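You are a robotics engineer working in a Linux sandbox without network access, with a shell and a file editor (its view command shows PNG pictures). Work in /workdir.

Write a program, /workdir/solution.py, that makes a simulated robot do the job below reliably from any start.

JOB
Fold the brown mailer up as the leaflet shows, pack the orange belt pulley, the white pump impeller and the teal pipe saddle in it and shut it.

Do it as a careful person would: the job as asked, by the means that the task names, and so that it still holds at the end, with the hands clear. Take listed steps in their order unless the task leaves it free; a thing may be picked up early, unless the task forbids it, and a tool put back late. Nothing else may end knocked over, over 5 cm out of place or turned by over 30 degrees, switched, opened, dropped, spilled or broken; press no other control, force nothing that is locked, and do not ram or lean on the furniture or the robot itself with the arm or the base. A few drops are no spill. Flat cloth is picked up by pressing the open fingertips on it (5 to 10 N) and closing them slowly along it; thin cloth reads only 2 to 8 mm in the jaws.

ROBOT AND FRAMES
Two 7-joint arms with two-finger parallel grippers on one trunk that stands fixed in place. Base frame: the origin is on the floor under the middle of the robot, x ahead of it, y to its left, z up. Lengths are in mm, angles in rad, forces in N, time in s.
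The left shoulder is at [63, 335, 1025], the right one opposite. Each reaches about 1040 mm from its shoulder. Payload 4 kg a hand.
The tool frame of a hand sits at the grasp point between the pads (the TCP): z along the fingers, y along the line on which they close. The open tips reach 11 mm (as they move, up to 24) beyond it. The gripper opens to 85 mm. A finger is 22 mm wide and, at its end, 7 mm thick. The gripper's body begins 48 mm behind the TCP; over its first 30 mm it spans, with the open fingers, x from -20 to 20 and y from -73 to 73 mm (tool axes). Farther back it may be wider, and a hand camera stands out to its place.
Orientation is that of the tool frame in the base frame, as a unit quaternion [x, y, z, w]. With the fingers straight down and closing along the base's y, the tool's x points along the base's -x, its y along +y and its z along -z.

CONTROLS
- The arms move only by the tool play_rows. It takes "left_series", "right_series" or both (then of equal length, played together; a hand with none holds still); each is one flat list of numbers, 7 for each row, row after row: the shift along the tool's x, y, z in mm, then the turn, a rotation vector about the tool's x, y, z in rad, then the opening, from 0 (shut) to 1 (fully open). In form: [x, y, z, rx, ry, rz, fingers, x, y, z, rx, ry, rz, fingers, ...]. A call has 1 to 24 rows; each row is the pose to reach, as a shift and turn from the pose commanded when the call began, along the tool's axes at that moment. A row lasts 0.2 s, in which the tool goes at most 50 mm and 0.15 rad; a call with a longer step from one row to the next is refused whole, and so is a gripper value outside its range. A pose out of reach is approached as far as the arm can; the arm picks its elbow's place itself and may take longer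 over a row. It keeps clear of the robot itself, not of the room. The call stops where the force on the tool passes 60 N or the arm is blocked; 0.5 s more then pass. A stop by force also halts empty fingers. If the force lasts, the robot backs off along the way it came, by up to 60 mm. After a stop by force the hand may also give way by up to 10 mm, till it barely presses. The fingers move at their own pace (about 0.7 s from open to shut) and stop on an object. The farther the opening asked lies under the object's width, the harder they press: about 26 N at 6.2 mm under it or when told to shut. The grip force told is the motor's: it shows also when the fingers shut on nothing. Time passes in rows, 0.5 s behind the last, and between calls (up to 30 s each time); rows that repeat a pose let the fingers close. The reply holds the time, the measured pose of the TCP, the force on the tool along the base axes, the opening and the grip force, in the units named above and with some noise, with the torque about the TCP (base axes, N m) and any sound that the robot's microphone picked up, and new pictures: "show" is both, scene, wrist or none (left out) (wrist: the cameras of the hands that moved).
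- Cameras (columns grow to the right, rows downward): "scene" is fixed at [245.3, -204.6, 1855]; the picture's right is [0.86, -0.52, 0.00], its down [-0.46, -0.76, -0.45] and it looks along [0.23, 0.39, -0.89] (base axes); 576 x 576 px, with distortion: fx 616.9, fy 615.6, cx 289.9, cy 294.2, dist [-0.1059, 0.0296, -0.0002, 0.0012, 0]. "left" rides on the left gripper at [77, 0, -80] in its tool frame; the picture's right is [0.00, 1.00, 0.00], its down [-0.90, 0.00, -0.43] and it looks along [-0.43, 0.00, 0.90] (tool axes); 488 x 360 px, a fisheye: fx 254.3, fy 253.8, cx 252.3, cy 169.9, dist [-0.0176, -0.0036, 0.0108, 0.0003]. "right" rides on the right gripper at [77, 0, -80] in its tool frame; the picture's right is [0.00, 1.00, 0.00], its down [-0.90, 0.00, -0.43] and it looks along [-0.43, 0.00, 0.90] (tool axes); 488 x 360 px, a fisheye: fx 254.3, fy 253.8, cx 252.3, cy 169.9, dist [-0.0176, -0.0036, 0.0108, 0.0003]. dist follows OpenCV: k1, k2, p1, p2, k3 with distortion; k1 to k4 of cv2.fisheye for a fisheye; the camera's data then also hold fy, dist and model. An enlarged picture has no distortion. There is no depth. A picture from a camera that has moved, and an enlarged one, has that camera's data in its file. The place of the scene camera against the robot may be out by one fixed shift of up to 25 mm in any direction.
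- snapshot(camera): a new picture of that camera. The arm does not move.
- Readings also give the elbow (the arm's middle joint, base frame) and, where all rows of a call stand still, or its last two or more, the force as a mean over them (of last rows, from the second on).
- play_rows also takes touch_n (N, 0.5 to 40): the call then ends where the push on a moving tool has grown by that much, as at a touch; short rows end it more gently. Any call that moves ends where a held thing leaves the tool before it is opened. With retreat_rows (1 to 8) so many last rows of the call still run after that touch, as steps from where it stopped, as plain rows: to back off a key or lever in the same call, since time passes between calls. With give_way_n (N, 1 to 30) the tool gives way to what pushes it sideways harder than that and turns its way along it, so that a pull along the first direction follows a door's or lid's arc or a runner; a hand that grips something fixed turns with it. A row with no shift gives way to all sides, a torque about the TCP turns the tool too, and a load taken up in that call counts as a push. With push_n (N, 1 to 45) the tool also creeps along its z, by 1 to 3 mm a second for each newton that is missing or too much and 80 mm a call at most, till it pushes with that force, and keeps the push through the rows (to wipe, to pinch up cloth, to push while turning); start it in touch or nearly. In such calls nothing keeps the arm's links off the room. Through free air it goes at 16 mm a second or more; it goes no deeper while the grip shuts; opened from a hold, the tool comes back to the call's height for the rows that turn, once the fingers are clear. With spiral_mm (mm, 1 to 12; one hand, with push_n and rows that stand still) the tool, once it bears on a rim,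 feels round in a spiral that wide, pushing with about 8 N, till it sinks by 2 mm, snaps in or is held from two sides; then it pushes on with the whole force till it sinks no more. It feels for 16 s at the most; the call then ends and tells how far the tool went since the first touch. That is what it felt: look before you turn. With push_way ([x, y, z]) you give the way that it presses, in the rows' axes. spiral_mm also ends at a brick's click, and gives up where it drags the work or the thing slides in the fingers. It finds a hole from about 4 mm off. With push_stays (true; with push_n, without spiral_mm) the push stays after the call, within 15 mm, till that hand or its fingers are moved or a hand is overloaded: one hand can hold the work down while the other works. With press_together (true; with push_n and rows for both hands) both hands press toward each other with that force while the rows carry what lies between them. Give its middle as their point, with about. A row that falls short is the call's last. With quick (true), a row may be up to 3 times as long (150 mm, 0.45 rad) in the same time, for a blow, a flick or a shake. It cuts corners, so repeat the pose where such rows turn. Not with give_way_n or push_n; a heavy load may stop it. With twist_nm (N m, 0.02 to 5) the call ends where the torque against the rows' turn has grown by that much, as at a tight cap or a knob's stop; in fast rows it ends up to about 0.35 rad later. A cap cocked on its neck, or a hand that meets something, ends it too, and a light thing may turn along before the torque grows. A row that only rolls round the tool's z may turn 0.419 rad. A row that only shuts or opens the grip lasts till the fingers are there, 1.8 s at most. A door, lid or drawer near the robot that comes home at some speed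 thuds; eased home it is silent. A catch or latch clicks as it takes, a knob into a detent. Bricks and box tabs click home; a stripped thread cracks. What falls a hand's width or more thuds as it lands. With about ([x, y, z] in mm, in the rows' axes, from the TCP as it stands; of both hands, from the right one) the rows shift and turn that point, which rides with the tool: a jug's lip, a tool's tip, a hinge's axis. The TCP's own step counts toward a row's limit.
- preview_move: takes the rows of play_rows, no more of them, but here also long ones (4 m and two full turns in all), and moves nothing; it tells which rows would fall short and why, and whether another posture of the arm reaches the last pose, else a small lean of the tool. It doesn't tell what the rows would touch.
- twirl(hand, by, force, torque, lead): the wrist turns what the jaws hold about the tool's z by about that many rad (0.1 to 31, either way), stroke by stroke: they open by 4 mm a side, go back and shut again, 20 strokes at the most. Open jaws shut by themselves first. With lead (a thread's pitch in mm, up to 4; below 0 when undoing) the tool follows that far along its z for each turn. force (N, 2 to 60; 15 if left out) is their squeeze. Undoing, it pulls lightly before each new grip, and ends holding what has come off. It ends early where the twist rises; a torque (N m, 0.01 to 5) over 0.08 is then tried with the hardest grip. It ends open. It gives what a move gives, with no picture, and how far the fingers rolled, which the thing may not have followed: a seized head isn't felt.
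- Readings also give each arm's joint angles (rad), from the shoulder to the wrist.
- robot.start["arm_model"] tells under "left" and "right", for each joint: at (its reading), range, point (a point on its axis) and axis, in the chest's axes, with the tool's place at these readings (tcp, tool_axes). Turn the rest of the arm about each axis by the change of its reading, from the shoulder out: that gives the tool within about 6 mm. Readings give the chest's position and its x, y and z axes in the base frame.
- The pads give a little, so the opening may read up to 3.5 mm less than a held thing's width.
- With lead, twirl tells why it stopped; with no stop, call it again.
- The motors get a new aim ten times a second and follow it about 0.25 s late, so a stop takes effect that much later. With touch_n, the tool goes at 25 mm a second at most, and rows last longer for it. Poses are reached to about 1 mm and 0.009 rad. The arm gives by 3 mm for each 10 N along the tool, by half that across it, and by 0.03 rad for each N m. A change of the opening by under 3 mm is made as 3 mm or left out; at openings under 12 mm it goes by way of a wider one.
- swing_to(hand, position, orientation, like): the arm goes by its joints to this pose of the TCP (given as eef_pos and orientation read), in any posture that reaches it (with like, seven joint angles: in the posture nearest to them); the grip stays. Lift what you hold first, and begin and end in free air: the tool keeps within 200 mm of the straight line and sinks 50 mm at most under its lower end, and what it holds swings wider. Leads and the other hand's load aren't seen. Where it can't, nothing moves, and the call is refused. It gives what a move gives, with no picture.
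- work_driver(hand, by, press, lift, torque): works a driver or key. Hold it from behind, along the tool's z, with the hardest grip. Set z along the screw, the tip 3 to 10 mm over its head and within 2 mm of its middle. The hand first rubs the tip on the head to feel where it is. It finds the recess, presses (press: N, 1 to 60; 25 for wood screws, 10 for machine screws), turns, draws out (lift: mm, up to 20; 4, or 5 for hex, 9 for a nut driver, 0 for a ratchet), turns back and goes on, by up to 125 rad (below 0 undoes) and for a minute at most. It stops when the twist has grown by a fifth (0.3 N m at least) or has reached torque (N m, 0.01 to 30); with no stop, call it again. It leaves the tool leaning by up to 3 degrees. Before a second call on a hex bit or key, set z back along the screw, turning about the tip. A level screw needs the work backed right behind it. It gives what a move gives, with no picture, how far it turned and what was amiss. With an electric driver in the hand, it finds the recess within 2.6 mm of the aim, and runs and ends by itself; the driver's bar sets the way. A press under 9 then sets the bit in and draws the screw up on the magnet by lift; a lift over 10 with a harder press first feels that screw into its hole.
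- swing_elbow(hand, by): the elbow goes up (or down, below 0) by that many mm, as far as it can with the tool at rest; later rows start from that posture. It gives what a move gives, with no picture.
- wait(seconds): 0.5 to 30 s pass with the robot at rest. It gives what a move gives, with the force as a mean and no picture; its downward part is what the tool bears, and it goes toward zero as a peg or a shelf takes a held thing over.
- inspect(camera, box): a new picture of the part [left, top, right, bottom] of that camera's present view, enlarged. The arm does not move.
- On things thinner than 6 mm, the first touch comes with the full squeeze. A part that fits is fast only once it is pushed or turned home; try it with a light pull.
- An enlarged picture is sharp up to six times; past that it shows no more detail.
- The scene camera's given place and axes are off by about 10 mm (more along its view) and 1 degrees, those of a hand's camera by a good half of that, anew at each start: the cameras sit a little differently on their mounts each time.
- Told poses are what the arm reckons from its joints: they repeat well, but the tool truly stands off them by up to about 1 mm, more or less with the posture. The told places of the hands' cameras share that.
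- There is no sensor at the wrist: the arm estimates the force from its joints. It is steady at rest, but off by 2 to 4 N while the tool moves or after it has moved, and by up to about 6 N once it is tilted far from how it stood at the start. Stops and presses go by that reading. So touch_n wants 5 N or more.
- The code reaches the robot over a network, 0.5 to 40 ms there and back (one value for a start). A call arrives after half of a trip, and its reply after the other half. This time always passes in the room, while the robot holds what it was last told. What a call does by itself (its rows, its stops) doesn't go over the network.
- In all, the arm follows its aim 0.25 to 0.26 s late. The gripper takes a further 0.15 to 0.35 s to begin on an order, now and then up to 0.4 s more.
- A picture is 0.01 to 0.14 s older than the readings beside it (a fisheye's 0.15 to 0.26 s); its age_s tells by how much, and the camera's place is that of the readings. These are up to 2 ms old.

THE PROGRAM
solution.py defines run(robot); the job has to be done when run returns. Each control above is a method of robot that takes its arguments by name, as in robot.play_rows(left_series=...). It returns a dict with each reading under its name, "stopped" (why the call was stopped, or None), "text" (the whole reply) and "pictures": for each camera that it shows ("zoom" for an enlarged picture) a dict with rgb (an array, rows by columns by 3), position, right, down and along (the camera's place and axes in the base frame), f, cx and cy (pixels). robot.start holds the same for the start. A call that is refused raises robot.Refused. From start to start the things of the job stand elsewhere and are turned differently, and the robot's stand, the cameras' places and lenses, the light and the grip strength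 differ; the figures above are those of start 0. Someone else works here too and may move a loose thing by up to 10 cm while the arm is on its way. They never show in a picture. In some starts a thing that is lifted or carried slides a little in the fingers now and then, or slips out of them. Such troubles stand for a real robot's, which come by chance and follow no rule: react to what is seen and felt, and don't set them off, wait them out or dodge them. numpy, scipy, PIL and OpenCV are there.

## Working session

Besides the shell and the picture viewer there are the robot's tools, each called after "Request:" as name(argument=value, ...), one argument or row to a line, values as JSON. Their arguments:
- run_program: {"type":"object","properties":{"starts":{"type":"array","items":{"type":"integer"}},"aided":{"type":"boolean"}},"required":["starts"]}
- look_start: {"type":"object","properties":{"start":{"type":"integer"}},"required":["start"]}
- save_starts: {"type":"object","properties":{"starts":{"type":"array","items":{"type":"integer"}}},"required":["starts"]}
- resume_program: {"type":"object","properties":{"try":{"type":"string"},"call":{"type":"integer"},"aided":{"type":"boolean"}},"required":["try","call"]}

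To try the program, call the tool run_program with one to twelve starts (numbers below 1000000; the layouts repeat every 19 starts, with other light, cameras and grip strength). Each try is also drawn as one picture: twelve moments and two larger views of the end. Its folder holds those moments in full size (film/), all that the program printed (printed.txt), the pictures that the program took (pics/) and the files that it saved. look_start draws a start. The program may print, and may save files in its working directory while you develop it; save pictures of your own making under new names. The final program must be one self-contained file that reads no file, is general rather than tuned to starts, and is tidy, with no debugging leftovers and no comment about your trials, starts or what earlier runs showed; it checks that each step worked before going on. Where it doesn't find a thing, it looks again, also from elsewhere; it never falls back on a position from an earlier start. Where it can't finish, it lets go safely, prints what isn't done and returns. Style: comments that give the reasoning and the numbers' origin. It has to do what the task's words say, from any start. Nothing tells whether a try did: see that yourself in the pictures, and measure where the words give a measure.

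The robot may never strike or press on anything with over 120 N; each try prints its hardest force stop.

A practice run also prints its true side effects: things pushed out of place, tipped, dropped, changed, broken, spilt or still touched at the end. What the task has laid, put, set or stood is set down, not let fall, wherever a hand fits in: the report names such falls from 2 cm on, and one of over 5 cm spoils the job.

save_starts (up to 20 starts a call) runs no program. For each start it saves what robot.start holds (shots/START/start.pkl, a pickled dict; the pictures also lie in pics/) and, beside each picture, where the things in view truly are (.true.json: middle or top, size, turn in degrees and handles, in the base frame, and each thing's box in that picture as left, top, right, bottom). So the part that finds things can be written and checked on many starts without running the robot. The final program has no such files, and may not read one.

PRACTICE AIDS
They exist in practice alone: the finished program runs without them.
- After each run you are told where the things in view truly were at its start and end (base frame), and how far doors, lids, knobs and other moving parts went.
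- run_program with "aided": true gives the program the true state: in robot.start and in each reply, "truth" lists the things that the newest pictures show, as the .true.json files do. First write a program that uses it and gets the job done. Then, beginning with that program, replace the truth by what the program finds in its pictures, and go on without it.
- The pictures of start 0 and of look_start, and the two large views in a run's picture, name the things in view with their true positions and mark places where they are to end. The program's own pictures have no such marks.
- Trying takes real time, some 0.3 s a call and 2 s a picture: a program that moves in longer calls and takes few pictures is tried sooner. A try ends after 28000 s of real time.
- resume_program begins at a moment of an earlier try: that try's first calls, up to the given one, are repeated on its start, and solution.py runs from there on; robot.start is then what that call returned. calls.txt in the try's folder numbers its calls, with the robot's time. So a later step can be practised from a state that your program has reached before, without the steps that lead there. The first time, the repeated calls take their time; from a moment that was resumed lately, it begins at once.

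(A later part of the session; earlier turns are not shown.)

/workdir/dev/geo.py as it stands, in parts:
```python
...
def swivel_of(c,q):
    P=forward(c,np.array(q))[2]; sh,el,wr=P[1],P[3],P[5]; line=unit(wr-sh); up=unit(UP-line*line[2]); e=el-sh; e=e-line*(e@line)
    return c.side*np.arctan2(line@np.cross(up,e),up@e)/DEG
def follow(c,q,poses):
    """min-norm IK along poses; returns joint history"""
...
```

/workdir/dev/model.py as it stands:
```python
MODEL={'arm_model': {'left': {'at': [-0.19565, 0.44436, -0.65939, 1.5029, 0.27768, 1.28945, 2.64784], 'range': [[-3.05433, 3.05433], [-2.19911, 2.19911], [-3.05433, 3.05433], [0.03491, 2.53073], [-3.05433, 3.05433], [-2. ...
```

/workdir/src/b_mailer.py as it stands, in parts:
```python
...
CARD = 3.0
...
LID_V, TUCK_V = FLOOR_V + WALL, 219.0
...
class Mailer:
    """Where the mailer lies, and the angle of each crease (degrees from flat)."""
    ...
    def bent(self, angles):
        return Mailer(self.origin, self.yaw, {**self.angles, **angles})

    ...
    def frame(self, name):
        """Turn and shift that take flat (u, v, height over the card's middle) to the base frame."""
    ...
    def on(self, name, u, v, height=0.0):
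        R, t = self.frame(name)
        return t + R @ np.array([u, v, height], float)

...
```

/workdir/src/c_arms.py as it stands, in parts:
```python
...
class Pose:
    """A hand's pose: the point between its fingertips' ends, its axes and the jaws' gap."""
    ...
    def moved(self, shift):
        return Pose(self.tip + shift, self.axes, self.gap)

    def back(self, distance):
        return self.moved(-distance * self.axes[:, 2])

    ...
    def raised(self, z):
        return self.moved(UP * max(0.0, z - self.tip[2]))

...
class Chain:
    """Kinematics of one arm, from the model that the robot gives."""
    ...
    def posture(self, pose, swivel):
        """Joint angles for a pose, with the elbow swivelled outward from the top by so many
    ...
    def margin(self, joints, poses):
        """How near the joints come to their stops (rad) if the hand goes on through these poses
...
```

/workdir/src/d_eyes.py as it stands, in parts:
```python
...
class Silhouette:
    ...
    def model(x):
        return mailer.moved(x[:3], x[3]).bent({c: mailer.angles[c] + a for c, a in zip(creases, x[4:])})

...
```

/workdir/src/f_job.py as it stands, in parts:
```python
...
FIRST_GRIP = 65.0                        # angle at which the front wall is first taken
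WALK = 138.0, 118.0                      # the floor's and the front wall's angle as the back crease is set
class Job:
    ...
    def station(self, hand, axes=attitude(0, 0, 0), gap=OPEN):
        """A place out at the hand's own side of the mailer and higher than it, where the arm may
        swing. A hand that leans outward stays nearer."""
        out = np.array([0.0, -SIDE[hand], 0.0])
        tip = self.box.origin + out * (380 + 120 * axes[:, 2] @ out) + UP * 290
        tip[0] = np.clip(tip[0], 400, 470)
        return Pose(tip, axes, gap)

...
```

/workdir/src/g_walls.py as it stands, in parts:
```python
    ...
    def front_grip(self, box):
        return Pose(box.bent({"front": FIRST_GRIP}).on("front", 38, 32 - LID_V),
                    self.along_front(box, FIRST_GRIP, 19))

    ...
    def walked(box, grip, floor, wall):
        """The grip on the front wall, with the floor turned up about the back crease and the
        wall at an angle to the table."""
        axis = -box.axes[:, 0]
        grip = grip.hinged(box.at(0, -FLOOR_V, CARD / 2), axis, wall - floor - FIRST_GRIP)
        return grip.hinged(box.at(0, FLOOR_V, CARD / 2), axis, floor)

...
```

```bash
cd /workdir && cat src/h_sides.py src/j_lid.py; grep -n "swivel_of" -A8 dev/geo.py | head -30
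```

```text
    # ---- the ears and the sides
    # One hand holds the front wall upright, and the mailer with it; the other folds at its own side.

    def make_room_for_sides(self):
        swept = np.vstack([RIM[np.abs(RIM[:, 1]) < 55],
                           [(s * u, v, 0) for s in (1, -1) for u, v in ((270, 15), (270, -15), (100, 170))]])

        def poses(box):
            ends = {hand: [box.pose((s * 60, 0, 25), 12, -90), box.pose((s * 262, 0, 12), 55, mirrored(hand, 0))]
                    for hand, s in SIDE.items()}
            ends["right"].append(self.lowered(box, self.upright_grip(box, "right"))[-1])
            return ends

        self.carry("right", self.find_place(
            [(x, y, 0.1 * abs(x - 450) + 0.03 * abs(y - 160))
             for x in range(405, 500, 15) for y in range(60, 340, 10)], poses, swept))

    @staticmethod
    def behind_back_wall(box, hand, angle):
        """The finger comes in from the side, under the lid, and moves to the middle as the wall
        goes over, where its push does not twist the mailer."""
        u, height, lean, toward = (np.interp(angle, [92, 135], ends)
                                   for ends in ([66, 10], [50, 61], [55, 30], [22, 70]))
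        return box.bent({"back": angle}).behind(
            "back", SIDE[hand] * u, FLOOR_V + height, box.attitude(lean, mirrored(hand, toward), 90))

    @staticmethod
    def lowered(box, grip):
        """The way of a hand that takes the upright front wall down to 50 degrees."""
        return [grip.hinged(box.at(0, -FLOOR_V, CARD / 2), box.axes[:, 0], a) for a in span(0, 40, 8)]

    def overbend_back_wall(self):
        """To stand upright later, the wall has to go past 150 degrees once. That bends its ears
        back and takes about 25 N, for which the arm gives by 15 degrees."""
        hands = self.hands

        def pushed(first, last):
            return [self.behind_back_wall(self.box, "left", a) for a in span(first, last, 8)]

        self.peek("left", 90, pushed(50, 170) + pushed(170, 60), ["back"])
        if self.box.angles["back"] < 45:
            raise Trouble("the back wall has not come up")
        lowered = self.lowered(self.box, hands.aim["right"])
        start = pushed(self.box.angles["back"] - 14, 90)[0]
        hands.go({"right": lowered, "left": [start.moved(self.box.axes @ [-90, 20, 0])]})
        hands.move("left", start, step=25)
        hands.move("left", *pushed(self.box.angles["back"] - 14, 170), step=8)
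        hands.wait(6)
        st('overbent')
        # The ears now stand back, so the hand leaves behind them.
        hands.move("left", *pushed(170, 70), step=8)
        st('released')
        behind = hands.aim["left"].moved(self.box.axes @ [0, 30, -15])
        hands.go({"right": lowered[::-1], "left": [behind, behind.moved(self.box.axes @ [-110, 0, 0])]}, step=25)
        self.box = self.box.bent({"back": 76, "lid": -6, "left back ear": -18, "right back ear": -18})

    @staticmethod
    def upright_grip(box, hand):
        """Slanted outward, to leave the middle to the other hand. Both cameras are on the left,
        far from the wrists' stops."""
        u, aslant = (32, 28) if hand == "right" else (-49, 27)
        return box.pose((u, -FLOOR_V, 41), aslant, mirrored(hand, 0), 180)

    def hand_over(self, hand):
        """The front wall would spring back, so the other hand lets go only when this one holds."""
        hands, other = self.hands, OTHER[hand]
        grip = self.upright_grip(self.box, hand).jaws(32)
        self.ready(hand, grip)
        hands.move(hand, grip.back(110), step=40)
        hands.move(hand, grip, step=15)
        hands.jaws(hand, 0)
        if not hands.holds_card(hand):
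            raise Trouble("the front wall is not in the jaws")
        self.let_go(other)

    def let_go(self, hand):
        self.hands.jaws(hand, max(30, self.hands.width(hand)), loose=True)
        self.hands.move(hand, self.hands.aim[hand].back(110), loose=True)
        self.retire(hand)

    def fold_ears(self, hand):
        """Each ear is pushed round to 160 degrees and springs back to about 92."""
        hands, s = self.hands, SIDE[hand]
        walls = {f"{hand} front ear": -FLOOR_V - 14, f"{hand} back ear": FLOOR_V + 14}

        def pushing(name, angle):
            return self.box.bent({name: angle}).behind(
                name, s * (EAR_U + 38), walls[name], self.box.attitude(55, mirrored(hand, 0), 90))

        self.peek(hand, 90, [pushing(name, a) for name in walls for a in (-20, 160, 65)],
                  ["back", "lid", f"{hand} back ear"])
        st('peek '+err(self))
        aside = self.box.axes @ [s * 48, 0, 15]
        for _ in self.until_folded(hand, list(walls), 60, ["back", "lid"]):
            for name in walls:
                first = min(self.box.angles[name], 20) - 20
                hands.move(hand, pushing(name, first).moved(aside), step=40)
                hands.move(hand, *[pushing(name, a) for a in span(first, 160, 10)], step=10)
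                hands.wait(4)
                hands.move(hand, *[pushing(name, a) for a in span(160, 65, 10)],
                           pushing(name, 65).moved(aside), step=10)
                self.box = self.box.bent({name: 91})

    def nudge_back_wall(self, hand):
        """Friction holds a crease anywhere within 7 degrees of its rest. The back wall is set to the
        upper end, or its ear would prop up the side wall's top."""
        hands, aside = self.hands, self.box.axes @ [SIDE[hand] * 90, 10, 0]
        way = [self.behind_back_wall(self.box, hand, a) for a in span(60, 92, 8)]
        hands.move(hand, self.box.pose((SIDE[hand] * 180, 10, 50), 55, mirrored(hand, 0), 90),
                   way[0].moved(aside), way[0], step=25)
        hands.move(hand, *way, step=6)
        st('nudged')
        hands.wait(2)
        hands.move(hand, *way[:1:-1], step=4)
        hands.move(hand, way[2].moved(aside), step=25)
        self.box = self.box.bent({"back": 86})

    def side_axes(self, hand, lean):
        """Leaning outward, or else 12 degrees to the front to clear the lid."""
        forward = turn(self.box.axes[:, 0] * np.interp(lean, [0, 55], [12, 0]) * DEG)
        return forward @ self.box.attitude(lean, mirrored(hand, 0), -90)

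    def finger(self, hand, u, z, lean, gap=0.0):
        """The pose with the outer finger's end at (u, z), halfway along the hand's side."""
        inward = self.box.axes @ [-SIDE[hand] * np.cos(lean * DEG), 0, np.sin(lean * DEG)]
        return Pose(self.box.at(SIDE[hand] * u, 0, z) + inward * gap / 2, self.side_axes(hand, lean), gap)

    def curl_side(self, hand):
        """An open finger would be folded in by the stiff new creases, so the shut tip breaks them first."""
        hands, s, holder = self.hands, SIDE[hand], OTHER[hand]
        outer, top, inner = (f"{hand} {name}" for name in ("outer", "top", "inner"))

        def finger(*place):
            return self.finger(hand, *place)

        def curling(a, b, c, r, lean):
            return self.box.bent({outer: a, top: b, inner: c}).behind(
                inner, s * (INNER_U + r), 0, self.side_axes(hand, lean))

        self.peek(hand, -90, [finger(262, 12, 55), finger(47, 109, 55), finger(45, 40, 15), finger(47, 109, 55),
                              finger(150, 50, 55), finger(70, 76, 50), finger(62, 40, 0), finger(84, 14, 0)],
                  ["back", "lid"])
        st('peek '+err(self))
        box, grip = self.box, hands.aim[holder]

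        def rolled(angle):
            return grip.hinged(box.at(-s * FLOOR_U, 0, CARD / 2), -s * box.axes[:, 1], angle)

        # The holder rolls the mailer a little, so that a finger gets under the side. At this lean
        # the knuckle stays 30 mm over the table, clear of the parts.
        hands.go({hand: [finger(262, 90, 45), finger(258, 20, 50)], holder: [grip, rolled(12)]}, step=35)
        st('rolled')
        hands.move(hand, finger(214, 20, 50), step=15)
        hands.go({hand: [finger(210, 35, 55), curling(20, 12, 10, 50, 55)], holder: [rolled(6), grip]}, step=8)
        curl = [(35, 15, 12, 49, 55), (50, 19, 15, 48, 55), (70, 24, 19, 46, 55), (90, 30, 24, 45, 55),
                (90, 50, 40, 44, 40), (90, 65, 52, 44, 25), (90, 80, 62, 44, 15)]
        hands.move(hand, *[curling(*stage) for stage in curl], step=11)
        st('curled')
        hands.wait(3)
        hands.move(hand, *[curling(*stage) for stage in (curl[-2], curl[-3], (75, 40, 35, 44, 55))], step=17)

    def lock_side(self, hand):
        """Roll the side over the ears and send its tab home. True if it clicked."""
        hands, s, clicks = self.hands, SIDE[hand], self.hands.clicks

        def finger(*place):
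            return self.finger(hand, *place)

        def raising(angle, r, gap, lean):
            point = self.box.bent({f"{hand} outer": angle}).on(f"{hand} outer", s * (FLOOR_U + r), 0, -2.7)
            u, _, z = self.box.local(point)
            return finger(s * u, z, lean, gap)

        hands.move(hand, finger(130, 125, 55), finger(185, 125, 55), raising(28, 120, 64, 55), step=17)
        # The outer finger stands the wall up; the inner one comes down on the flap and draws it in.
        hands.move(hand, *[raising(*stage) for stage in (
            (30, 80, 70, 55), (35, 52, 70, 55), (50, 50, 70, 55), (65, 50, 70, 55), (75, 48, 70, 50),
            (85, 48, 70, 50), (91, 48, 70, 50), (91, 44, 64, 25), (91, 38, 56, 0))], step=8, loose=True)
        st('l0')
        # The tab rubs over the floor on its way to the slot, and jams unless pushed from close by.
        hands.move(hand, *[finger(91, z, 0, gap) for gap, z in (
            (50, 33), (44, 27), (44, 23), (37, 18), (31, 14), (31, 13), (26, 13), (22, 13), (18, 13), (14, 13))],
            step=6, loose=True)
        for _ in range(4):
            hands.move(hand, finger(90, 14, 0, 14), loose=True)
            hands.move(hand, *[finger(90, 14, 0, 10).jaws(0)] * 6, loose=True)
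            st('shut')
            if hands.width(hand) < 12:
                break
            hands.jaws(hand, hands.width(hand) + 4, loose=True)
        hands.jaws(hand, 30, loose=True)
        hands.move(hand, hands.aim[hand].back(90), loose=True)
        above = Pose(self.box.at(s * 84, -5, 100), self.side_axes(hand, 0))
        hands.move(hand, above, above, above, above.moved(-22 * UP), loose=True)
        hands.move(hand, *[above.moved(-38 * UP)] * 2, step=3, loose=True)
        st('pressed')
        hands.move(hand, above.moved(30 * UP), loose=True)
        return hands.clicks > clicks

    def fold_side(self, hand):
        self.curl_side(hand)
        if not any(self.lock_side(hand) for _ in range(3)):
            raise Trouble(f"the {hand} side wall's tab did not click")
        self.box = self.box.bent({f"{hand} outer": 90, f"{hand} top": 93, f"{hand} inner": 87, "back": 89})

    @staticmethod
    def side_grip(box, hand):
        """Leaning forward, clear of the lid's wing."""
        return box.pose((SIDE[hand] * 85, -15, 46), 25, -90, -90)

    def take_side(self, hand):
        hands = self.hands
        for _ in range(3):
            self.peek(hand, -90, [self.side_grip(self.box, hand)], ["lid"])
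            grip = self.side_grip(self.box, hand).jaws(34)
            hands.move(hand, grip.back(90), grip.back(45))
            if not hands.move(hand, grip, step=5, touch_n=15):
                hands.jaws(hand, 0)
            if hands.holds_card(hand, INNER_U - TOP_U + CARD):
                return
            self.let_go(hand)
        raise Trouble("the side wall is not in the jaws")

    # ---- the lid

    def back_to_bench(self):
        """If the mailer has been moved while no hand held it, slide it back into easy reach."""
        if np.linalg.norm(self.box.origin - self.bench.origin) > 25 or abs(self.box.yaw - SQUARE) > 10:
            self.carry("left", self.bench.bent(self.box.angles))

    def bend_tuck(self):
        """Pushed, the lid would yield before the tuck's new crease. So the right hand takes the tuck
        from the side and turns it; it keeps 68 degrees of 125."""
        hands = self.hands

        def pinching(angle, gap=0, u=54):
            box = self.box.bent({"tuck": angle})
            along, out, face = box.frame("tuck")[0].T
            return Pose(box.on("tuck", u, TUCK_V + 38), np.array([-out, face, -along]).T, gap)

        self.peek("right", 90, [pinching(0, 30, 190), pinching(0), pinching(125), pinching(68, 24, 190)],
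                  ["lid", "tuck"])
        st('peek '+err(self))
        for _ in self.until_folded("right", ["tuck"], 50, ["lid"]):
            angle = self.box.angles["tuck"]
            hands.move("right", pinching(angle, 36, 200), step=40)
            hands.move("right", pinching(angle, 36, 110), pinching(angle, 36), step=20)
            hands.jaws("right", 0)
            if hands.holds_card("right"):
                hands.move("right", *map(pinching, span(angle, 125, 7)), step=10, loose=True)
                hands.wait(4)
                angle = 68
                hands.move("right", *map(pinching, span(125, angle, 7)), step=10, loose=True)
            hands.jaws("right", 24, loose=True)
            hands.move("right", pinching(angle, 24, 200), step=25, loose=True)
            self.box = self.box.bent({"tuck": angle})

    def fold_wing(self, hand):
        """A wing is pushed round to 153 degrees and springs back to 90. The lid gives a little
        with the push, first forward and then back."""
        hands, s, name = self.hands, SIDE[hand], f"{hand} wing"

        def pushing(angle):
            toward, lid = (np.interp(angle, [0, 30, 90, 160], values)
                           for values in ([10, 7, 0, -10], [0, 8, 0, -4]))
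            return self.box.bent({name: angle, "lid": self.box.angles["lid"] + lid}).behind(
                name, s * (WING_U + 42), LID_V + 33, self.box.attitude(65, mirrored(hand, toward), 90))

        self.peek(hand, 90, [pushing(-25), pushing(153), pushing(65)], ["lid", "tuck"])
        st('peek '+err(self))
        aside = self.box.axes @ [s * 80, 0, 25]
        for _ in self.until_folded(hand, [name], 60, ["lid"]):
            hands.move(hand, pushing(-25).moved(aside), step=40)
            hands.move(hand, *map(pushing, span(-25, 153, 10)), step=10)
            hands.wait(6)
            hands.move(hand, *map(pushing, span(153, 65, 10)), pushing(65).moved(aside), step=10)
            self.box = self.box.bent({name: 90})

    def press_left_wall(self):
        """A grip would be in the wing's way, so the left hand holds the mailer down by the outer
        edge of its wall, with about 30 N."""
        def hold():
            return self.box.pose((-95, 0, WALL), 18, 180, 180)

        self.peek("left", 180, [hold()])
        self.hands.move("left", hold().moved(self.box.axes @ [-60, 0, 60]), hold().moved(8 * UP), step=25)
        self.hands.move("left", hold().moved(-14 * UP), step=5)

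    def shut_lid(self):
        """The open jaws straddle the corner of lid and tuck and keep the tuck turned in till it
        is behind the front wall. Then both tips press the lid home. A lid that something props
        up holds them 10 mm higher than a shut one."""
        hands = self.hands

        def tilted(tilt, tuck=90):
            return self.box.bent({"lid": tilt + 90 - self.box.angles["back"], "tuck": tuck})

        def straddling(tilt, tuck, r, lean, wider=0):
            box, axes = tilted(tilt, tuck), self.box.attitude(lean, -90, 0)
            front, face = box.on("tuck", 12, TUCK_V + r, -CARD / 2), box.frame("lid")[0][:, 2]
            gap = (front - box.on("lid", 0, TUCK_V, -CARD / 2)) @ face / (axes[:, 1] @ face)
            return Pose(front - axes[:, 1] * gap / 2, axes, gap + wider)

        def pressing(tilt, behind, gap=0):
            rear = tilted(tilt).on("lid", 12, TUCK_V - behind, -CARD / 2)
            return Pose(rear - self.box.axes[:, 1] * gap / 2, self.box.attitude(0, 0, 0), gap)

        closing = [(20, 112, 42, 0), (30, 112, 42, 5), (40, 113, 42, 12), (50, 113, 42, 20), (56, 113, 41, 23),
                   (62, 112, 36, 23), (68, 108, 29, 20), (74, 103, 21, 16), (80, 98, 12, 8)]
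        self.peek("right", 0, [straddling(*stage) for stage in closing[::4]], ["lid"])
        tuck = self.box.angles["tuck"]
        for _ in range(3):
            tilt = self.lid_tilt()
            if tilt < 60:
                first = straddling(tilt, tuck, 45, np.interp(tilt, [20, 56], [0, 23]), 12)
                hands.move("right", first.moved(self.box.axes @ [150, 0, 50]), first.moved(30 * UP), step=40)
                stages = [(tilt + 3, 95, 44, 0, 10), (tilt + 5, 112, 42, 0)] if tilt < 15 else []
                stages += [stage for stage in closing if stage[0] > tilt]
                hands.move("right", first, *[straddling(*stage) for stage in stages], step=8, loose=True)
            else:
                hands.move("right", pressing(tilt, 40, 56).moved(40 * UP), pressing(tilt, 40, 56), step=15)
            hands.move("right", *[pressing(tilt, 40, 56) for tilt in (85, 94)], step=4, loose=True)
            hands.wait(8)
            home = hands.measured("right").tip[2] < pressing(94, 40, 56).tip[2] + 6
            st('pressed %.1f'%(hands.measured("right").tip[2]-pressing(94, 40, 56).tip[2]))
            hands.move("right", pressing(90, 40, 56).moved(20 * UP), step=8, loose=True)
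            hands.move("right", self.view("right", 0), loose=True)
            hands.wait(4)
            self.box = tilted(91, 89)
            pictures = self.look("right", creases=["lid", "tuck"])
            self.box = search_angles(pictures, self.box, ["lid"])
            st('shut? %.0f '%self.lid_tilt()+err(self))
            if home and self.lid_tilt() > 84 and self.box.angles["tuck"] > 75:
                break
        else:
            raise Trouble("the lid does not stay shut")
        hands.move("left", hands.aim["left"].moved(30 * UP), hands.aim["left"].moved(30 * UP).back(90), loose=True)

    def lid_tilt(self):
        """0 upright, 90 shut."""
        return self.box.angles["lid"] + self.box.angles["back"] - 90
59:def swivel_of(c,q):
60-    P=forward(c,np.array(q))[2]; sh,el,wr=P[1],P[3],P[5]; line=unit(wr-sh); up=unit(UP-line*line[2]); e=el-sh; e=e-line*(e@line)
61-    return c.side*np.arctan2(line@np.cross(up,e),up@e)/DEG
62-def follow(c,q,poses):
63-    """min-norm IK along poses; returns joint history"""
64-    q=np.array(q,float); out=[]
65-    for P in poses:
66-        while True:
67-            R,t,pts,axs=np.eye(3),np.zeros(3),[],[]
```

```bash
cd /workdir && sed -n 45,85p dev/geo.py; cat dev/model.py | cut -c1-300; cat dev/inbox.py | head -20; ls dev
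```

```text
        den=nn@view; den=den if abs(den)>0.02 else 0.02
        z=np.clip(((o[0]-c0)@nn-X*(ex@nn)-Y*(ey@nn))/den,((o-c0)@view).min(),((o-c0)@view).max()); ok=(k>0)&(z>zb); zb[ok]=z[ok]
        im[ok]=np.array([110,160,210])*(0.6+0.4*abs(nn@unit([0.3,-0.4,0.8]))); im[ok&(k==2)]=(20,40,80)
    for P,col in zip(poses,((200,120,60),(60,160,60))):
        c,r,pad=hand_spheres(P)
        for ci,ri in zip(c,r):
            d=ri*ri-(X-(ci-c0)@ex)**2-(Y-(ci-c0)@ey)**2; z=np.sqrt(np.maximum(d,0)); ok=(d>0)&(z+(ci-c0)@view>zb)
            zb[ok]=(z+(ci-c0)@view)[ok]; im[ok]=np.array(col)*(0.5+0.5*z[ok]/ri)[:,None]
    return im
def forward(c,q):
    R,t,points=np.eye(3),np.zeros(3),[]
    for point,axis,angle in zip(c.points,c.axes,q-c.zero):
        points.append(R@point+t); R=R@turn(axis*angle); t=points[-1]-R@point
    return R@c.tcp+t,R@c.tool,np.array(points)
def swivel_of(c,q):
    P=forward(c,np.array(q))[2]; sh,el,wr=P[1],P[3],P[5]; line=unit(wr-sh); up=unit(UP-line*line[2]); e=el-sh; e=e-line*(e@line)
    return c.side*np.arctan2(line@np.cross(up,e),up@e)/DEG
def follow(c,q,poses):
    """min-norm IK along poses; returns joint history"""
    q=np.array(q,float); out=[]
    for P in poses:
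        while True:
            R,t,pts,axs=np.eye(3),np.zeros(3),[],[]
            for point,axis,angle in zip(c.points,c.axes,q-c.zero):
                pts.append(R@point+t); axs.append(R@axis); R=R@turn(axis*angle); t=pts[-1]-R@point
            tcp=R@c.tcp+t; e=np.r_[(P.tcp-tcp)/1000,turn_of(P.axes@(R@c.tool).T)]
            if np.abs(e).max()<2e-3: break
            J=np.vstack([np.cross(axs,(tcp-np.array(pts))/1000).T,np.array(axs).T]); e*=min(1,0.012/np.linalg.norm(e[:3]),0.04/(np.linalg.norm(e[3:])+1e-9))
            q=q+J.T@np.linalg.solve(J@J.T+1e-5*np.eye(6),e); out.append(q.copy())
            if len(out)>5000: return np.array(out)
    return np.array(out)
MODEL={'arm_model': {'left': {'at': [-0.19565, 0.44436, -0.65939, 1.5029, 0.27768, 1.28945, 2.64784], 'range': [[-3.05433, 3.05433], [-2.19911, 2.19911], [-3.05433, 3.05433], [0.03491, 2.53073], [-3.05433, 3.05433], [-2.04204, 2.04204], [-3.05433, 3.05433]], 'point': [[60.0, 330.0, -128.4], [59.0, 3
import sys,glob,json,numpy as np
from PIL import Image,ImageDraw
# last look down into the mailer of each try, and the last film frame
ds=sorted(glob.glob('/workdir/runs/%s_*'%sys.argv[1])); W=4 if len(ds)>6 else 3
S=Image.new('RGB',(W*320,((len(ds)+W-1)//W)*170))
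for i,d in enumerate(ds):
    best=None
    for f in sorted(glob.glob(d+'/pics/*_right.json')):
        j=json.load(open(f)); p=np.array(j['position']); a=np.array(j['along'])
        if 330<p[0]<440 and 80<p[1]<190 and 950<p[2]<1020 and a[2]<-0.8: best=f
    x,y=i%W*320,i//W*170
    if best: S.paste(Image.open(best[:-5]+'.png').crop((140,50,360,270)).resize((160,160)),(x,y))
    S.paste(Image.open(sorted(glob.glob(d+'/film/*.png'))[-1]).crop((100,100,480,480)).resize((160,160)),(x+160,y))
    ImageDraw.Draw(S).text((x+2,y+158),d.split('start')[1],fill='yellow')
S.save('/workdir/pics/v.png')
aid.py
cam.py
drv.py
e1.py
e10.py
e11.py
e12.py
e13.py
e14.py
e15.py
e16.py
e17.py
e18.py
e19.py
e2.py
e20.py
e21.py
e22.py
e23.py
e24.py
e3.py
e4.py
e5.py
e6.py
e7.py
e8.py
e9.py
ed.py
geo.py
inbox.py
jstat.py
kin.py
lib0.py
load.py
model.py
oldhands.py
p0.py
pk.py
s1.py
t1.py
t10.py
t105.py
t106.py
t11.py
t110.py
t111.py
t12.py
t13.py
t14.py
t15.py
t16.py
t17.py
t18.py
t19.py
t2.py
t20.py
t21.py
t22.py
t23.py
t24.py
t3.py
t4.py
t5.py
t6.py
t7.py
t8.py
t9.py
x0.py
z.py
z2.py
```

```bash
cd /workdir && cat dev/load.py; cat > dev/t113.py <<'E'
import glob,pickle
for f in sorted(glob.glob('/workdir/src/[a-y]_*.py'))[:0]: pass
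src=''.join(open(f).read() for f in sorted(glob.glob('/workdir/src/[a-y]_*.py')))
exec(src); exec(open('/workdir/dev/model.py').read()); exec(open('/workdir/dev/geo.py').read())
np.set_printoptions(precision=2,suppress=True,linewidth=200)
c=Chain(MODEL,'right')
job=Job.__new__(Job)
def way(box,later):
    job.box=box
    axes=job.front_grip(box).axes
    across=box.bent({"front": FIRST_GRIP}).frame("front")[0][:, 2]
    def under(angle, deep, gap):
        rim = box.bent({"front": angle}).on("front", 38, -LID_V, -CARD / 2)
        return Pose(rim + np.cross(across, box.axes[:, 0]) * deep + across * gap / 2, axes, gap)
    l0=under(0,20,82); start=l0.moved(-7*box.axes[:,1])
    W=[job.walked(later, job.front_grip(later), *a) for a in ((0, FIRST_GRIP), (70, 92), WALK, (0, 90))]
    return [job.station('right',l0.axes,82),start.back(40).raised(850),l0,job.front_grip(box)]+W
if __name__=='__main__':
  for q0,x,y,yaw in (([-1.36,0.35,-2.01,2.13,0.49,0.66,0.70],408,186,-93),([-1.46,0.33,-2.06,2.15,0.43,0.64,0.76],405,179,-93)):
    box=Mailer([x,y,740],yaw,{}); P=way(box,Mailer([330,180,740],-90,{}))
    print('swivel',swivel_of(c,q0),P[0].tip,P[1].tip)
    H=follow(c,q0,P[:2]); print(H[::6]); print(H[-1],swivel_of(c,H[-1]))
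    for sw in (10,25,45,65,85):
        q=c.posture(P[0],sw); H=follow(c,q,P); G=follow(c,q,P[:5])[-1]
        print(sw,q,'margin %.2f'%c.margin(q,P),'min q2 %.2f'%H[:,1].min(),G,'sw %.0f'%swivel_of(c,G))
E
python3 dev/t113.py
```

```text
import glob
exec(compile(''.join(open(f).read() for f in sorted(glob.glob('src/[a-y]_*.py'))+['dev/model.py','dev/geo.py']),'src','exec'))
import pickle,json,time,sys
np.set_printoptions(precision=1, suppress=True, linewidth=200)
swivel 26.53899780033026 [ 408.   -157.49 1030.  ] [308.59 140.12 850.  ]
[[-1.36  0.35 -2.    2.13  0.49  0.65  0.7 ]
 [-1.15  0.15 -1.84  2.2   0.37  0.46  0.65]
 [-0.02  0.19 -0.98  2.22  0.95  0.39 -0.12]
 [ 0.4   0.35 -0.8   2.19  1.31  0.52 -0.63]
 [ 0.64  0.52 -0.74  2.11  1.45  0.65 -0.86]
 [ 0.78  0.66 -0.71  2.    1.48  0.73 -0.94]]
[ 0.78  0.66 -0.71  2.    1.48  0.73 -0.94] 24.973348179431515
10 [-1.97  0.18 -2.46  2.15  0.04  0.59  1.1 ] margin -0.31 min q2 -1.09 [-1.48 -0.72 -2.65  2.11 -0.21 -0.06  0.51] sw -18
25 [-1.46  0.32 -2.14  2.15  0.45  0.66  0.68] margin 0.05 min q2 -1.09 [-1.53 -0.7  -2.73  2.11 -0.73 -0.09  1.04] sw -15
45 [-1.14  0.54 -2.09  2.15  0.82  0.86  0.28] margin 0.55 min q2 0.22 [ 0.86  0.84 -0.75  2.1   1.78  0.85 -1.28] sw 31
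65 [-0.92  0.76 -2.16  2.15  1.04  1.14  0.04] margin 0.50 min q2 0.53 [ 0.73  0.97 -0.99  2.09  1.81  1.06 -1.22] sw 44
85 [-0.72  0.96 -2.27  2.15  1.16  1.44 -0.12] margin 0.43 min q2 0.84 [ 0.64  1.14 -1.22  2.09  1.86  1.31 -1.15] sw 60
swivel 24.297453349816685 [ 405.   -164.49 1030.  ] [305.59 133.12 850.  ]
[[-1.45  0.34 -2.04  2.14  0.43  0.64  0.78]
 [-1.29  0.15 -1.95  2.21  0.31  0.45  0.73]
 [-1.3  -0.14 -1.93  2.24 -0.32  0.3   1.19]
 [-1.44 -0.3  -2.21  2.22 -0.55  0.23  1.24]
 [-1.46 -0.45 -2.35  2.15 -0.67  0.18  1.19]
 [-1.42 -0.61 -2.4   2.04 -0.74  0.18  1.1 ]]
[-1.41 -0.63 -2.4   2.02 -0.74  0.19  1.1 ] -24.54277540959029
10 [-2.05  0.18 -2.51  2.16  0.02  0.6   1.14] margin -0.31 min q2 -1.10 [-1.47 -0.72 -2.64  2.11 -0.09 -0.06  0.38] sw -18
25 [-1.52  0.33 -2.17  2.16  0.42  0.66  0.71] margin 0.13 min q2 -1.09 [-1.55 -0.7  -2.75  2.11 -0.82 -0.1   1.13] sw -14
45 [-1.19  0.54 -2.12  2.16  0.8   0.85  0.31] margin 0.55 min q2 0.19 [ 0.87  0.83 -0.73  2.1   1.78  0.83 -1.28] sw 30
65 [-0.96  0.76 -2.17  2.16  1.02  1.13  0.06] margin 0.51 min q2 0.49 [ 0.74  0.96 -0.97  2.09  1.81  1.04 -1.22] sw 43
85 [-0.76  0.96 -2.28  2.16  1.15  1.43 -0.11] margin 0.44 min q2 0.82 [ 0.65  1.13 -1.2   2.09  1.86  1.29 -1.16] sw 58
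```

```bash
cd /workdir && cat src/i_pack.py; grep -n "class Room" -A50 src/d_eyes.py; ls runs/*/state_4[0-9].pkl runs/*/state_5[0-9].pkl runs/*/state_6[0-9].pkl 2>/dev/null | awk -F/ '{print $2"/"$3}' | tr '\n' ' '
```

```text
    # ---- packing
    # The wings come down along the sides and the tuck along the front, so the parts have to keep
    # within FREE_U and FREE_V of the floor's middle there.

    PLACES = {"orange belt pulley": (38, 15), "white pump impeller": (-38, 15), "teal pipe saddle": (0, -22)}
    FREE_U, FREE_V = WING_U - 4, FLOOR_V - 7.5

    def make_room_for_packing(self):
        def poses(box):
            return {"right": [self.side_grip(box, "right"), self.over(box), self.inside(box, 38, 15).back(110)],
                    "left": [self.side_grip(box, "left")]}

        self.hands.move("left", self.hands.aim["left"].back(60), roughly=True)
        self.retire("left")
        ground = RIM[(np.abs(RIM[:, 0]) < 140) & (np.abs(RIM[:, 1]) < 55)]
        self.carry("right", self.find_place(
            [(x, y, 0.1 * abs(x - 475) + 0.1 * abs(y - 150))
             for x in range(430, 520, 10) for y in range(60, 260, 10)], poses, ground))
        self.bench = self.box
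        self.let_go("right")

    @staticmethod
    def over(box):
        """From here the camera looks down into the open mailer."""
        return box.pose((0, 5, 150), 5, -90, -90, OPEN)

    @staticmethod
    def inside(box, u, v, gap=0):
        """A pose on the mailer's floor. The hand is wider than the room beside a part, so it leans
        away from the side walls and the lid."""
        lean = -0.56 * u, -0.75 * max(v, 0)
        return box.pose((u, v, 0), np.hypot(*lean), np.arctan2(*lean[::-1]) / DEG, -90, gap)

    def lying_at(self, x, y):
        """The middle of a part that lies in the tray, whose floor is 4 mm thick."""
        return np.array([x, y, self.box.origin[2] + 4 + PART_HEIGHT / 2])

    def grasp(self, picture, name, middle, facing):
        """The grip that leaves most room to the arm and keeps off the mailer and the other parts.
        The saddle is taken by the ends of its feet, which are on its broader side."""
        length, width = PARTS[name]
        others = [find_part(picture, other, middle, 70) for other in PARTS if other != name]
        tip = middle - 2 * UP + heading(facing) * 5 * (length > width)
        cameras = (facing, facing + 180) if length > width else range(0, 360, 30)

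        def drawback(camera, lean):
            pose = Pose(tip, attitude(lean, camera, camera), length + 20)
            room = min(self.box.clearance(hand_balls(p)) for p in (pose, self.near_view(pose)))
            roll = self.hands.chains["right"].roll(pose)
            backs = tip + np.outer([1, -1], pose.axes[:, 1]) * (pose.gap / 2 + FINGER_Y)
            crowded = sum(np.maximum(28 - np.linalg.norm(backs - other[0], axis=1), 0).sum()
                          for other in others if other)
            return (self.want({"right": [pose, self.near_view(pose)]}) + max(25 - room, 0) + 5 * crowded
                    + 0.3 * abs(lean) + 0.03 * abs(roll - 120) + 2 * max(abs(roll) - 145, 0))

        camera, lean = min(((camera, lean) for camera in cameras for lean in (0, 12, -12, 24, -24)),
                           key=lambda choice: drawback(*choice))
        return Pose(tip, attitude(lean, camera, camera), length + 20)

    @staticmethod
    def near_view(grip):
        return grip.moved(grip.axes @ [-40, 0, -90]).jaws(OPEN)

    def sightings(self, name, near):
        """Look round the table from high up, first about near. Gives each picture that shows the part."""
        for x, y in (near[:2], (480, -190), (480, -420), (640, -150), (340, -150), (450, 60), near[:2]):
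            spot = self.lying_at(x, y)
            home = unit((self.hands.chains["right"].points[1] - spot) * [1, 1, 0])
            views = [gaze(spot + UP * 400 + home * nearer, spot, 90) for nearer in range(40, 300, 20)]
            self.hands.move("right", self.hands.aim["right"].raised(spot[2] + 280), step=40, roughly=True)
            self.hands.swing("right", next((v for v in views if self.slack("right", v) > 30), views[-1]))
            picture = self.photo("right")
            part = find_part(picture, name, spot, 300)
            if part:
                yield picture, part

    def aim_at(self, name, near):
        """Bring the hand over a part, looking again until it lies where it was last seen."""
        hands = self.hands
        for picture, part in self.sightings(name, near):
            grip = self.grasp(picture, name, *part)
            view = self.near_view(grip)
            hands.swing("right", view.raised(self.box.origin[2] + 290), view, *self.way_in(grip))
            hands.move("right", view, step=40, roughly=True)
            for _ in range(4):
                picture = self.photo("right")
                before, part = part[0], find_part(picture, name, part[0], 130)
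                if not part:
                    break
                grip = self.grasp(picture, name, *part)
                st('near %s %s'%(part[0]-SPY.T[name]['centre'],round((part[1]-SPY.T[name]['yaw'])%360)))
                if np.linalg.norm(part[0] - before) < 10:
                    return grip, part[0]
                hands.move("right", *self.rolling(self.near_view(grip)), roughly=True)
        raise Trouble(f"the {name} was not found")

    def rolling(self, goal):
        return self.hands.chains["right"].rolling(self.hands.aim["right"], goal)

    def way_in(self, start):
        """From a part's place to over the mailer: low round the lid's wing, or else over the lid."""
        over, beside = self.over(self.box).jaws(start.gap), self.box.local(start.tip)[0]
        if beside > 150:
            first = start.moved(self.box.axes[:, 0] * max(0, 250 - beside))
            last = Pose(self.box.at(250, 0, 45), over.axes, over.gap)
        else:
            first, last = (pose.raised(self.box.origin[2] + 270) for pose in (start, over))
        return [first, *self.hands.chains["right"].rolling(first, last), last.raised(over.tip[2] - 30), over]

    def holds(self, name):
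        return abs(self.hands.width("right") - PARTS[name][0] + 1) < 4

    def pick(self, name, grip):
        hands = self.hands
        hands.move("right", *self.rolling(grip.back(70)), grip.back(30), roughly=True)
        hands.move("right", grip, step=5, touch_n=10, roughly=True)
        if hands.measured("right").tip[2] < grip.tip[2] + 5:        # or a finger stands on something
            hands.jaws("right", PARTS[name][0] - 10)
        st('gripped')
        if not self.holds(name):
            raise Trouble(f"the {name} is not in the jaws")
        self.taken_from = hands.aim["right"]
        hands.move("right", hands.aim["right"].moved(35 * UP), step=12)

    def put(self, name, grip, middle):
        """Carry the part low as far as it can be, and set it down on the mailer's floor."""
        hands = self.hands
        hands.move("right", *self.way_in(hands.aim["right"]), step=30)
        self.look("right", creases=["lid"])
        place = self.inside(self.box, *self.PLACES[name], hands.aim["right"].gap)
        turned = place.axes @ grip.axes.T
        tilt = np.arccos(min(1, turned[2, 2]))
        height = CARD + 1 + PARTS[name][1] / 2 * np.sin(tilt) + PART_HEIGHT / 2 * np.cos(tilt)
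        place.tip[2] += height + (turned @ (grip.tip - middle))[2]
        hands.move("right", place.back(95), place.back(70), step=20)
        hands.move("right", place, step=5, touch_n=10)
        st('down '+err(self))
        if not self.holds(name) or hands.measured("right").tip[2] > place.tip[2] + PART_HEIGHT + 8:
            raise Trouble(f"the {name} did not come down on the mailer's floor")
        hands.jaws("right", PARTS[name][0] + 8)
        self.taken_from = None
        hands.move("right", hands.aim["right"].back(95), self.over(self.box), step=15)

    def empty_hand(self):
        """Take a part that is still in the jaws back to where it lay, and open them."""
        hands, high = self.hands, self.box.origin[2] + 270
        if self.taken_from and hands.width("right") > self.taken_from.gap + 4:
            hands.move("right", hands.aim["right"].back(70), hands.aim["right"].back(70).raised(high), roughly=True)
            hands.move("right", *self.rolling(self.taken_from.raised(high)), self.taken_from.moved(35 * UP))
            hands.move("right", self.taken_from, step=5, touch_n=10, roughly=True)
        self.taken_from = None
        hands.jaws("right", min(OPEN, hands.width("right") + 12), loose=True)
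        hands.move("right", hands.aim["right"].back(110), loose=True, roughly=True)

    def contents(self, names):
        """Those of these parts that are seen in the mailer: for each its (u, v), and how far it
        reaches from there along u and v. The camera goes right above the front wall, which then
        hides nothing; but a part may be tilted or half covered."""
        self.hands.move("right", self.over(self.box))
        self.look("right", creases=["lid"])
        self.hands.move("right", self.box.pose((-20, 25, 165), 15, 0, -90, OPEN))
        picture, seen = self.photo("right"), {}
        for name in names:
            part = find_part(picture, name, self.box.at(0, 0, CARD + PART_HEIGHT / 2), 70, 40)
            m=SPY.mailer(); st('in box %s %s true %s tilt %s'%(name,part and self.box.local(part[0])[:2], (SPY.T[name]['centre']-m.origin)@m.axes,SPY.T[name].get('tilt')))
            if part and all(np.abs(self.box.local(part[0])[:2]) < (FLOOR_U, FLOOR_V)):
                (length, width), side = PARTS[name], np.abs(heading(part[1] - self.box.yaw)[:2])
                seen[name] = self.box.local(part[0])[:2], np.minimum(length * side[::-1] + width * side, length) / 2
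        return seen

    def tidy(self, packed, seen):
        """A part that has slipped into the mailer may lie in the way of a flap or of the next part."""
        for _ in range(5):
            for name, (at, reach) in seen.items():
                way = np.maximum(self.PLACES[name], (-self.FREE_U, 3 - self.FREE_V) + reach) - at
                if (abs(at[0]) + reach[0] > self.FREE_U or reach[1] - at[1] > self.FREE_V
                        or len(packed) < len(PARTS) and np.linalg.norm(way) > 20):
                    self.draw_along(at, way)
                    seen = self.contents(packed)
                    break
            else:
                return

    def draw_along(self, at, way):
        """Draw a part along the mailer's floor with the shut tips on its top. It follows them by
        about three quarters."""
        hands, way = self.hands, way * min(1.25, 45 / np.linalg.norm(way))
        start = self.inside(self.box, *at + way / 2).moved(self.box.axes @ [*-way / 2, CARD + PART_HEIGHT])
        hands.move("right", start.back(95), start.moved(35 * UP), step=20)
        hands.move("right", start.moved(-8 * UP), step=3, touch_n=6)
        st('touched')
        start = hands.aim["right"].moved(-2 * UP)
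        hands.move("right", start, start.moved(self.box.axes @ [*way, 0]), step=4)
        st('drawn')
        hands.move("right", hands.aim["right"].back(95), step=15)

    def pack(self, name):
        """A part that is missed, or slips out of the fingers, is looked for again. It may have
        fallen into the mailer. One that was felt to land on its floor need not show there."""
        near, packed = self.lying_at(480, -190), list(PARTS)[:list(PARTS).index(name) + 1]
        for _ in range(6):
            grip, near = self.aim_at(name, near)
            try:
                self.pick(name, grip)
                self.put(name, grip, near)
                felt = True
            except Trouble as trouble:
                print(f"{name}: {trouble}")
                st('RETRY '+str(trouble))
                felt, near = False, self.lying_at(*self.hands.measured("right").tip[:2])
                self.empty_hand()
                self.ready("right", self.over(self.box))
            before, seen = self.box.origin, self.contents(packed)
            if name in seen or felt and np.linalg.norm(self.box.origin - before) < 10:
                self.tidy(packed, seen)
                return
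        raise Trouble(f"the {name} was lost again and again")
216:class Room:
217-    """How far each spot of the table is from the nearest thing other than the mailer. The table
218-    is plain and its shadows are soft, so a sharp contour that several views share is a thing."""
219-
220-    CELL = 4.0
221-
222-    def __init__(self, pictures, mailer, edge):
223-        self.xs, self.ys = np.arange(100, 1000, self.CELL), np.arange(-600, 800, self.CELL)
224-        points = grid(self.xs, self.ys, mailer.origin[2])
225-        blank = np.zeros(points.shape[:2], np.uint8)
226-        for corners in mailer.corners():
227-            cv2.fillConvexPoly(blank, cv2.convexHull(np.int32(self.cells(corners)[:, ::-1])), 1)
228-        wide = np.ones((7, 7), np.uint8)
229-        votes, views = np.zeros_like(blank), np.zeros_like(blank)
230-        for picture in pictures:
231-            bright, warm, clear = picture.sample(points, picture.bright, picture.warm, picture.clear)
232-            contour = sum(cv2.morphologyEx(cv2.blur(layer, (2, 2)), cv2.MORPH_GRADIENT, np.ones((3, 3)))
233-                          for layer in (np.log(bright + 1), 0.5 * warm))
234-            seen = cv2.erode(clear, wide) > 0.9
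235-            votes += cv2.dilate(np.uint8(contour > 0.2), np.ones((2, 2), np.uint8)) * seen
236-            views += seen
237-        taken = np.uint8(votes >= np.maximum(0.4 * views, np.clip(views, 1, 2)))
238-        taken[(cv2.dilate(blank, wide) > 0) | (points[..., 0] < edge + 24)] = 0
239-        _, labels, sizes, _ = cv2.connectedComponentsWithStats(taken)
240-        taken[sizes[labels, cv2.CC_STAT_AREA] < 16] = 0         # specks
241-        self.distance = cv2.distanceTransform(1 - taken, cv2.DIST_L2, 3) * self.CELL
242-
243-    def cells(self, points):
244-        return np.rint((points[..., :2] - [self.xs[0], self.ys[0]]) / self.CELL).astype(int)
245-
246-    def clearance(self, points):
247-        cells = np.clip(self.cells(points), 0, np.subtract(self.distance.shape, 1))
248-        return self.distance[cells[..., 0], cells[..., 1]].min()
249-
250-
251-PART_HEIGHT = 16.0
252-PARTS = {"orange belt pulley": (46.0, 46.0), "white pump impeller": (48.0, 48.0),
253-         "teal pipe saddle": (52.0, 23.0)}          # length and width
254-
255-
256-def part_mask(picture, name, points):
257-    bright, warm, green, clear = picture.sample(points, picture.bright, picture.warm, picture.green,
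258-                                                picture.clear)
259-    if "teal" in name:
260-        return np.uint8((warm < -0.2) & (green > 0.16)), clear
261-    if "orange" in name:
262-        mask = (warm > 0.78) & (green < -0.08)
263-    else:
264-        # Vanes and their shadows make the impeller the only colourless thing that is rough all over.
265-        rough = cv2.blur(np.abs(cv2.Laplacian(cv2.blur(np.log(bright + 1), (2, 2)), -1, ksize=3)), (5, 5))
266-        ground = cv2.medianBlur(np.uint8(np.clip(bright, 0, 255)), 71)
058_start28/state_41.pkl 058_start29/state_41.pkl 058_start34/state_41.pkl 058_start34/state_59.pkl 059_start29/state_67.pkl 073_start38/state_41.pkl 073_start38/state_60.pkl 073_start39/state_41.pkl 073_start39/state_60.pkl 073_start39/state_66.pkl 073_start40/state_41.pkl 073_start41/state_41.pkl 073_start41/state_60.pkl 073_start42/state_41.pkl 074_start39/state_66.pkl 075_start45/state_41.pkl 075_start45/state_59.pkl 075_start46/state_41.pkl 075_start46/state_60.pkl 075_start47/state_41.pkl 075_start57/state_41.pkl 075_start57/state_60.pkl 075_start58/state_41.pkl 075_start58/state_60.pkl 075_start59/state_41.pkl 076_start59/state_41.pkl 076_start60/state_41.pkl 076_start62/state_41.pkl 076_start63/state_41.pkl 076_start68/state_41.pkl 076_start70/state_41.pkl 078_start59/state_41.pkl 078_start70/state_41.pkl 079_start100/state_41.pkl 079_start101/state_41.pkl 079_start102/state_41.pkl 079_start106/state_41.pkl 079_start107/state_41.pkl 079_start109/state_41.pkl 079_start110/state_41.pkl 079_start111/state_41.pkl 079_start112/state_41.pkl 079_start113/state_41.pkl 080_start101/state_42.pkl 080_start101/state_45.pkl 080_start101/state_61.pkl 081_start101/state_42.pkl 081_start101/state_45.pkl 081_start101/state_61.pkl 093_start834822/state_41.pkl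 096_start13/state_41.pkl 096_start834822/state_41.pkl 098_start794618/state_41.pkl 110_start906750/state_41.pkl 112_start745196/state_41.pkl 112_start901754/state_41.pkl 
```

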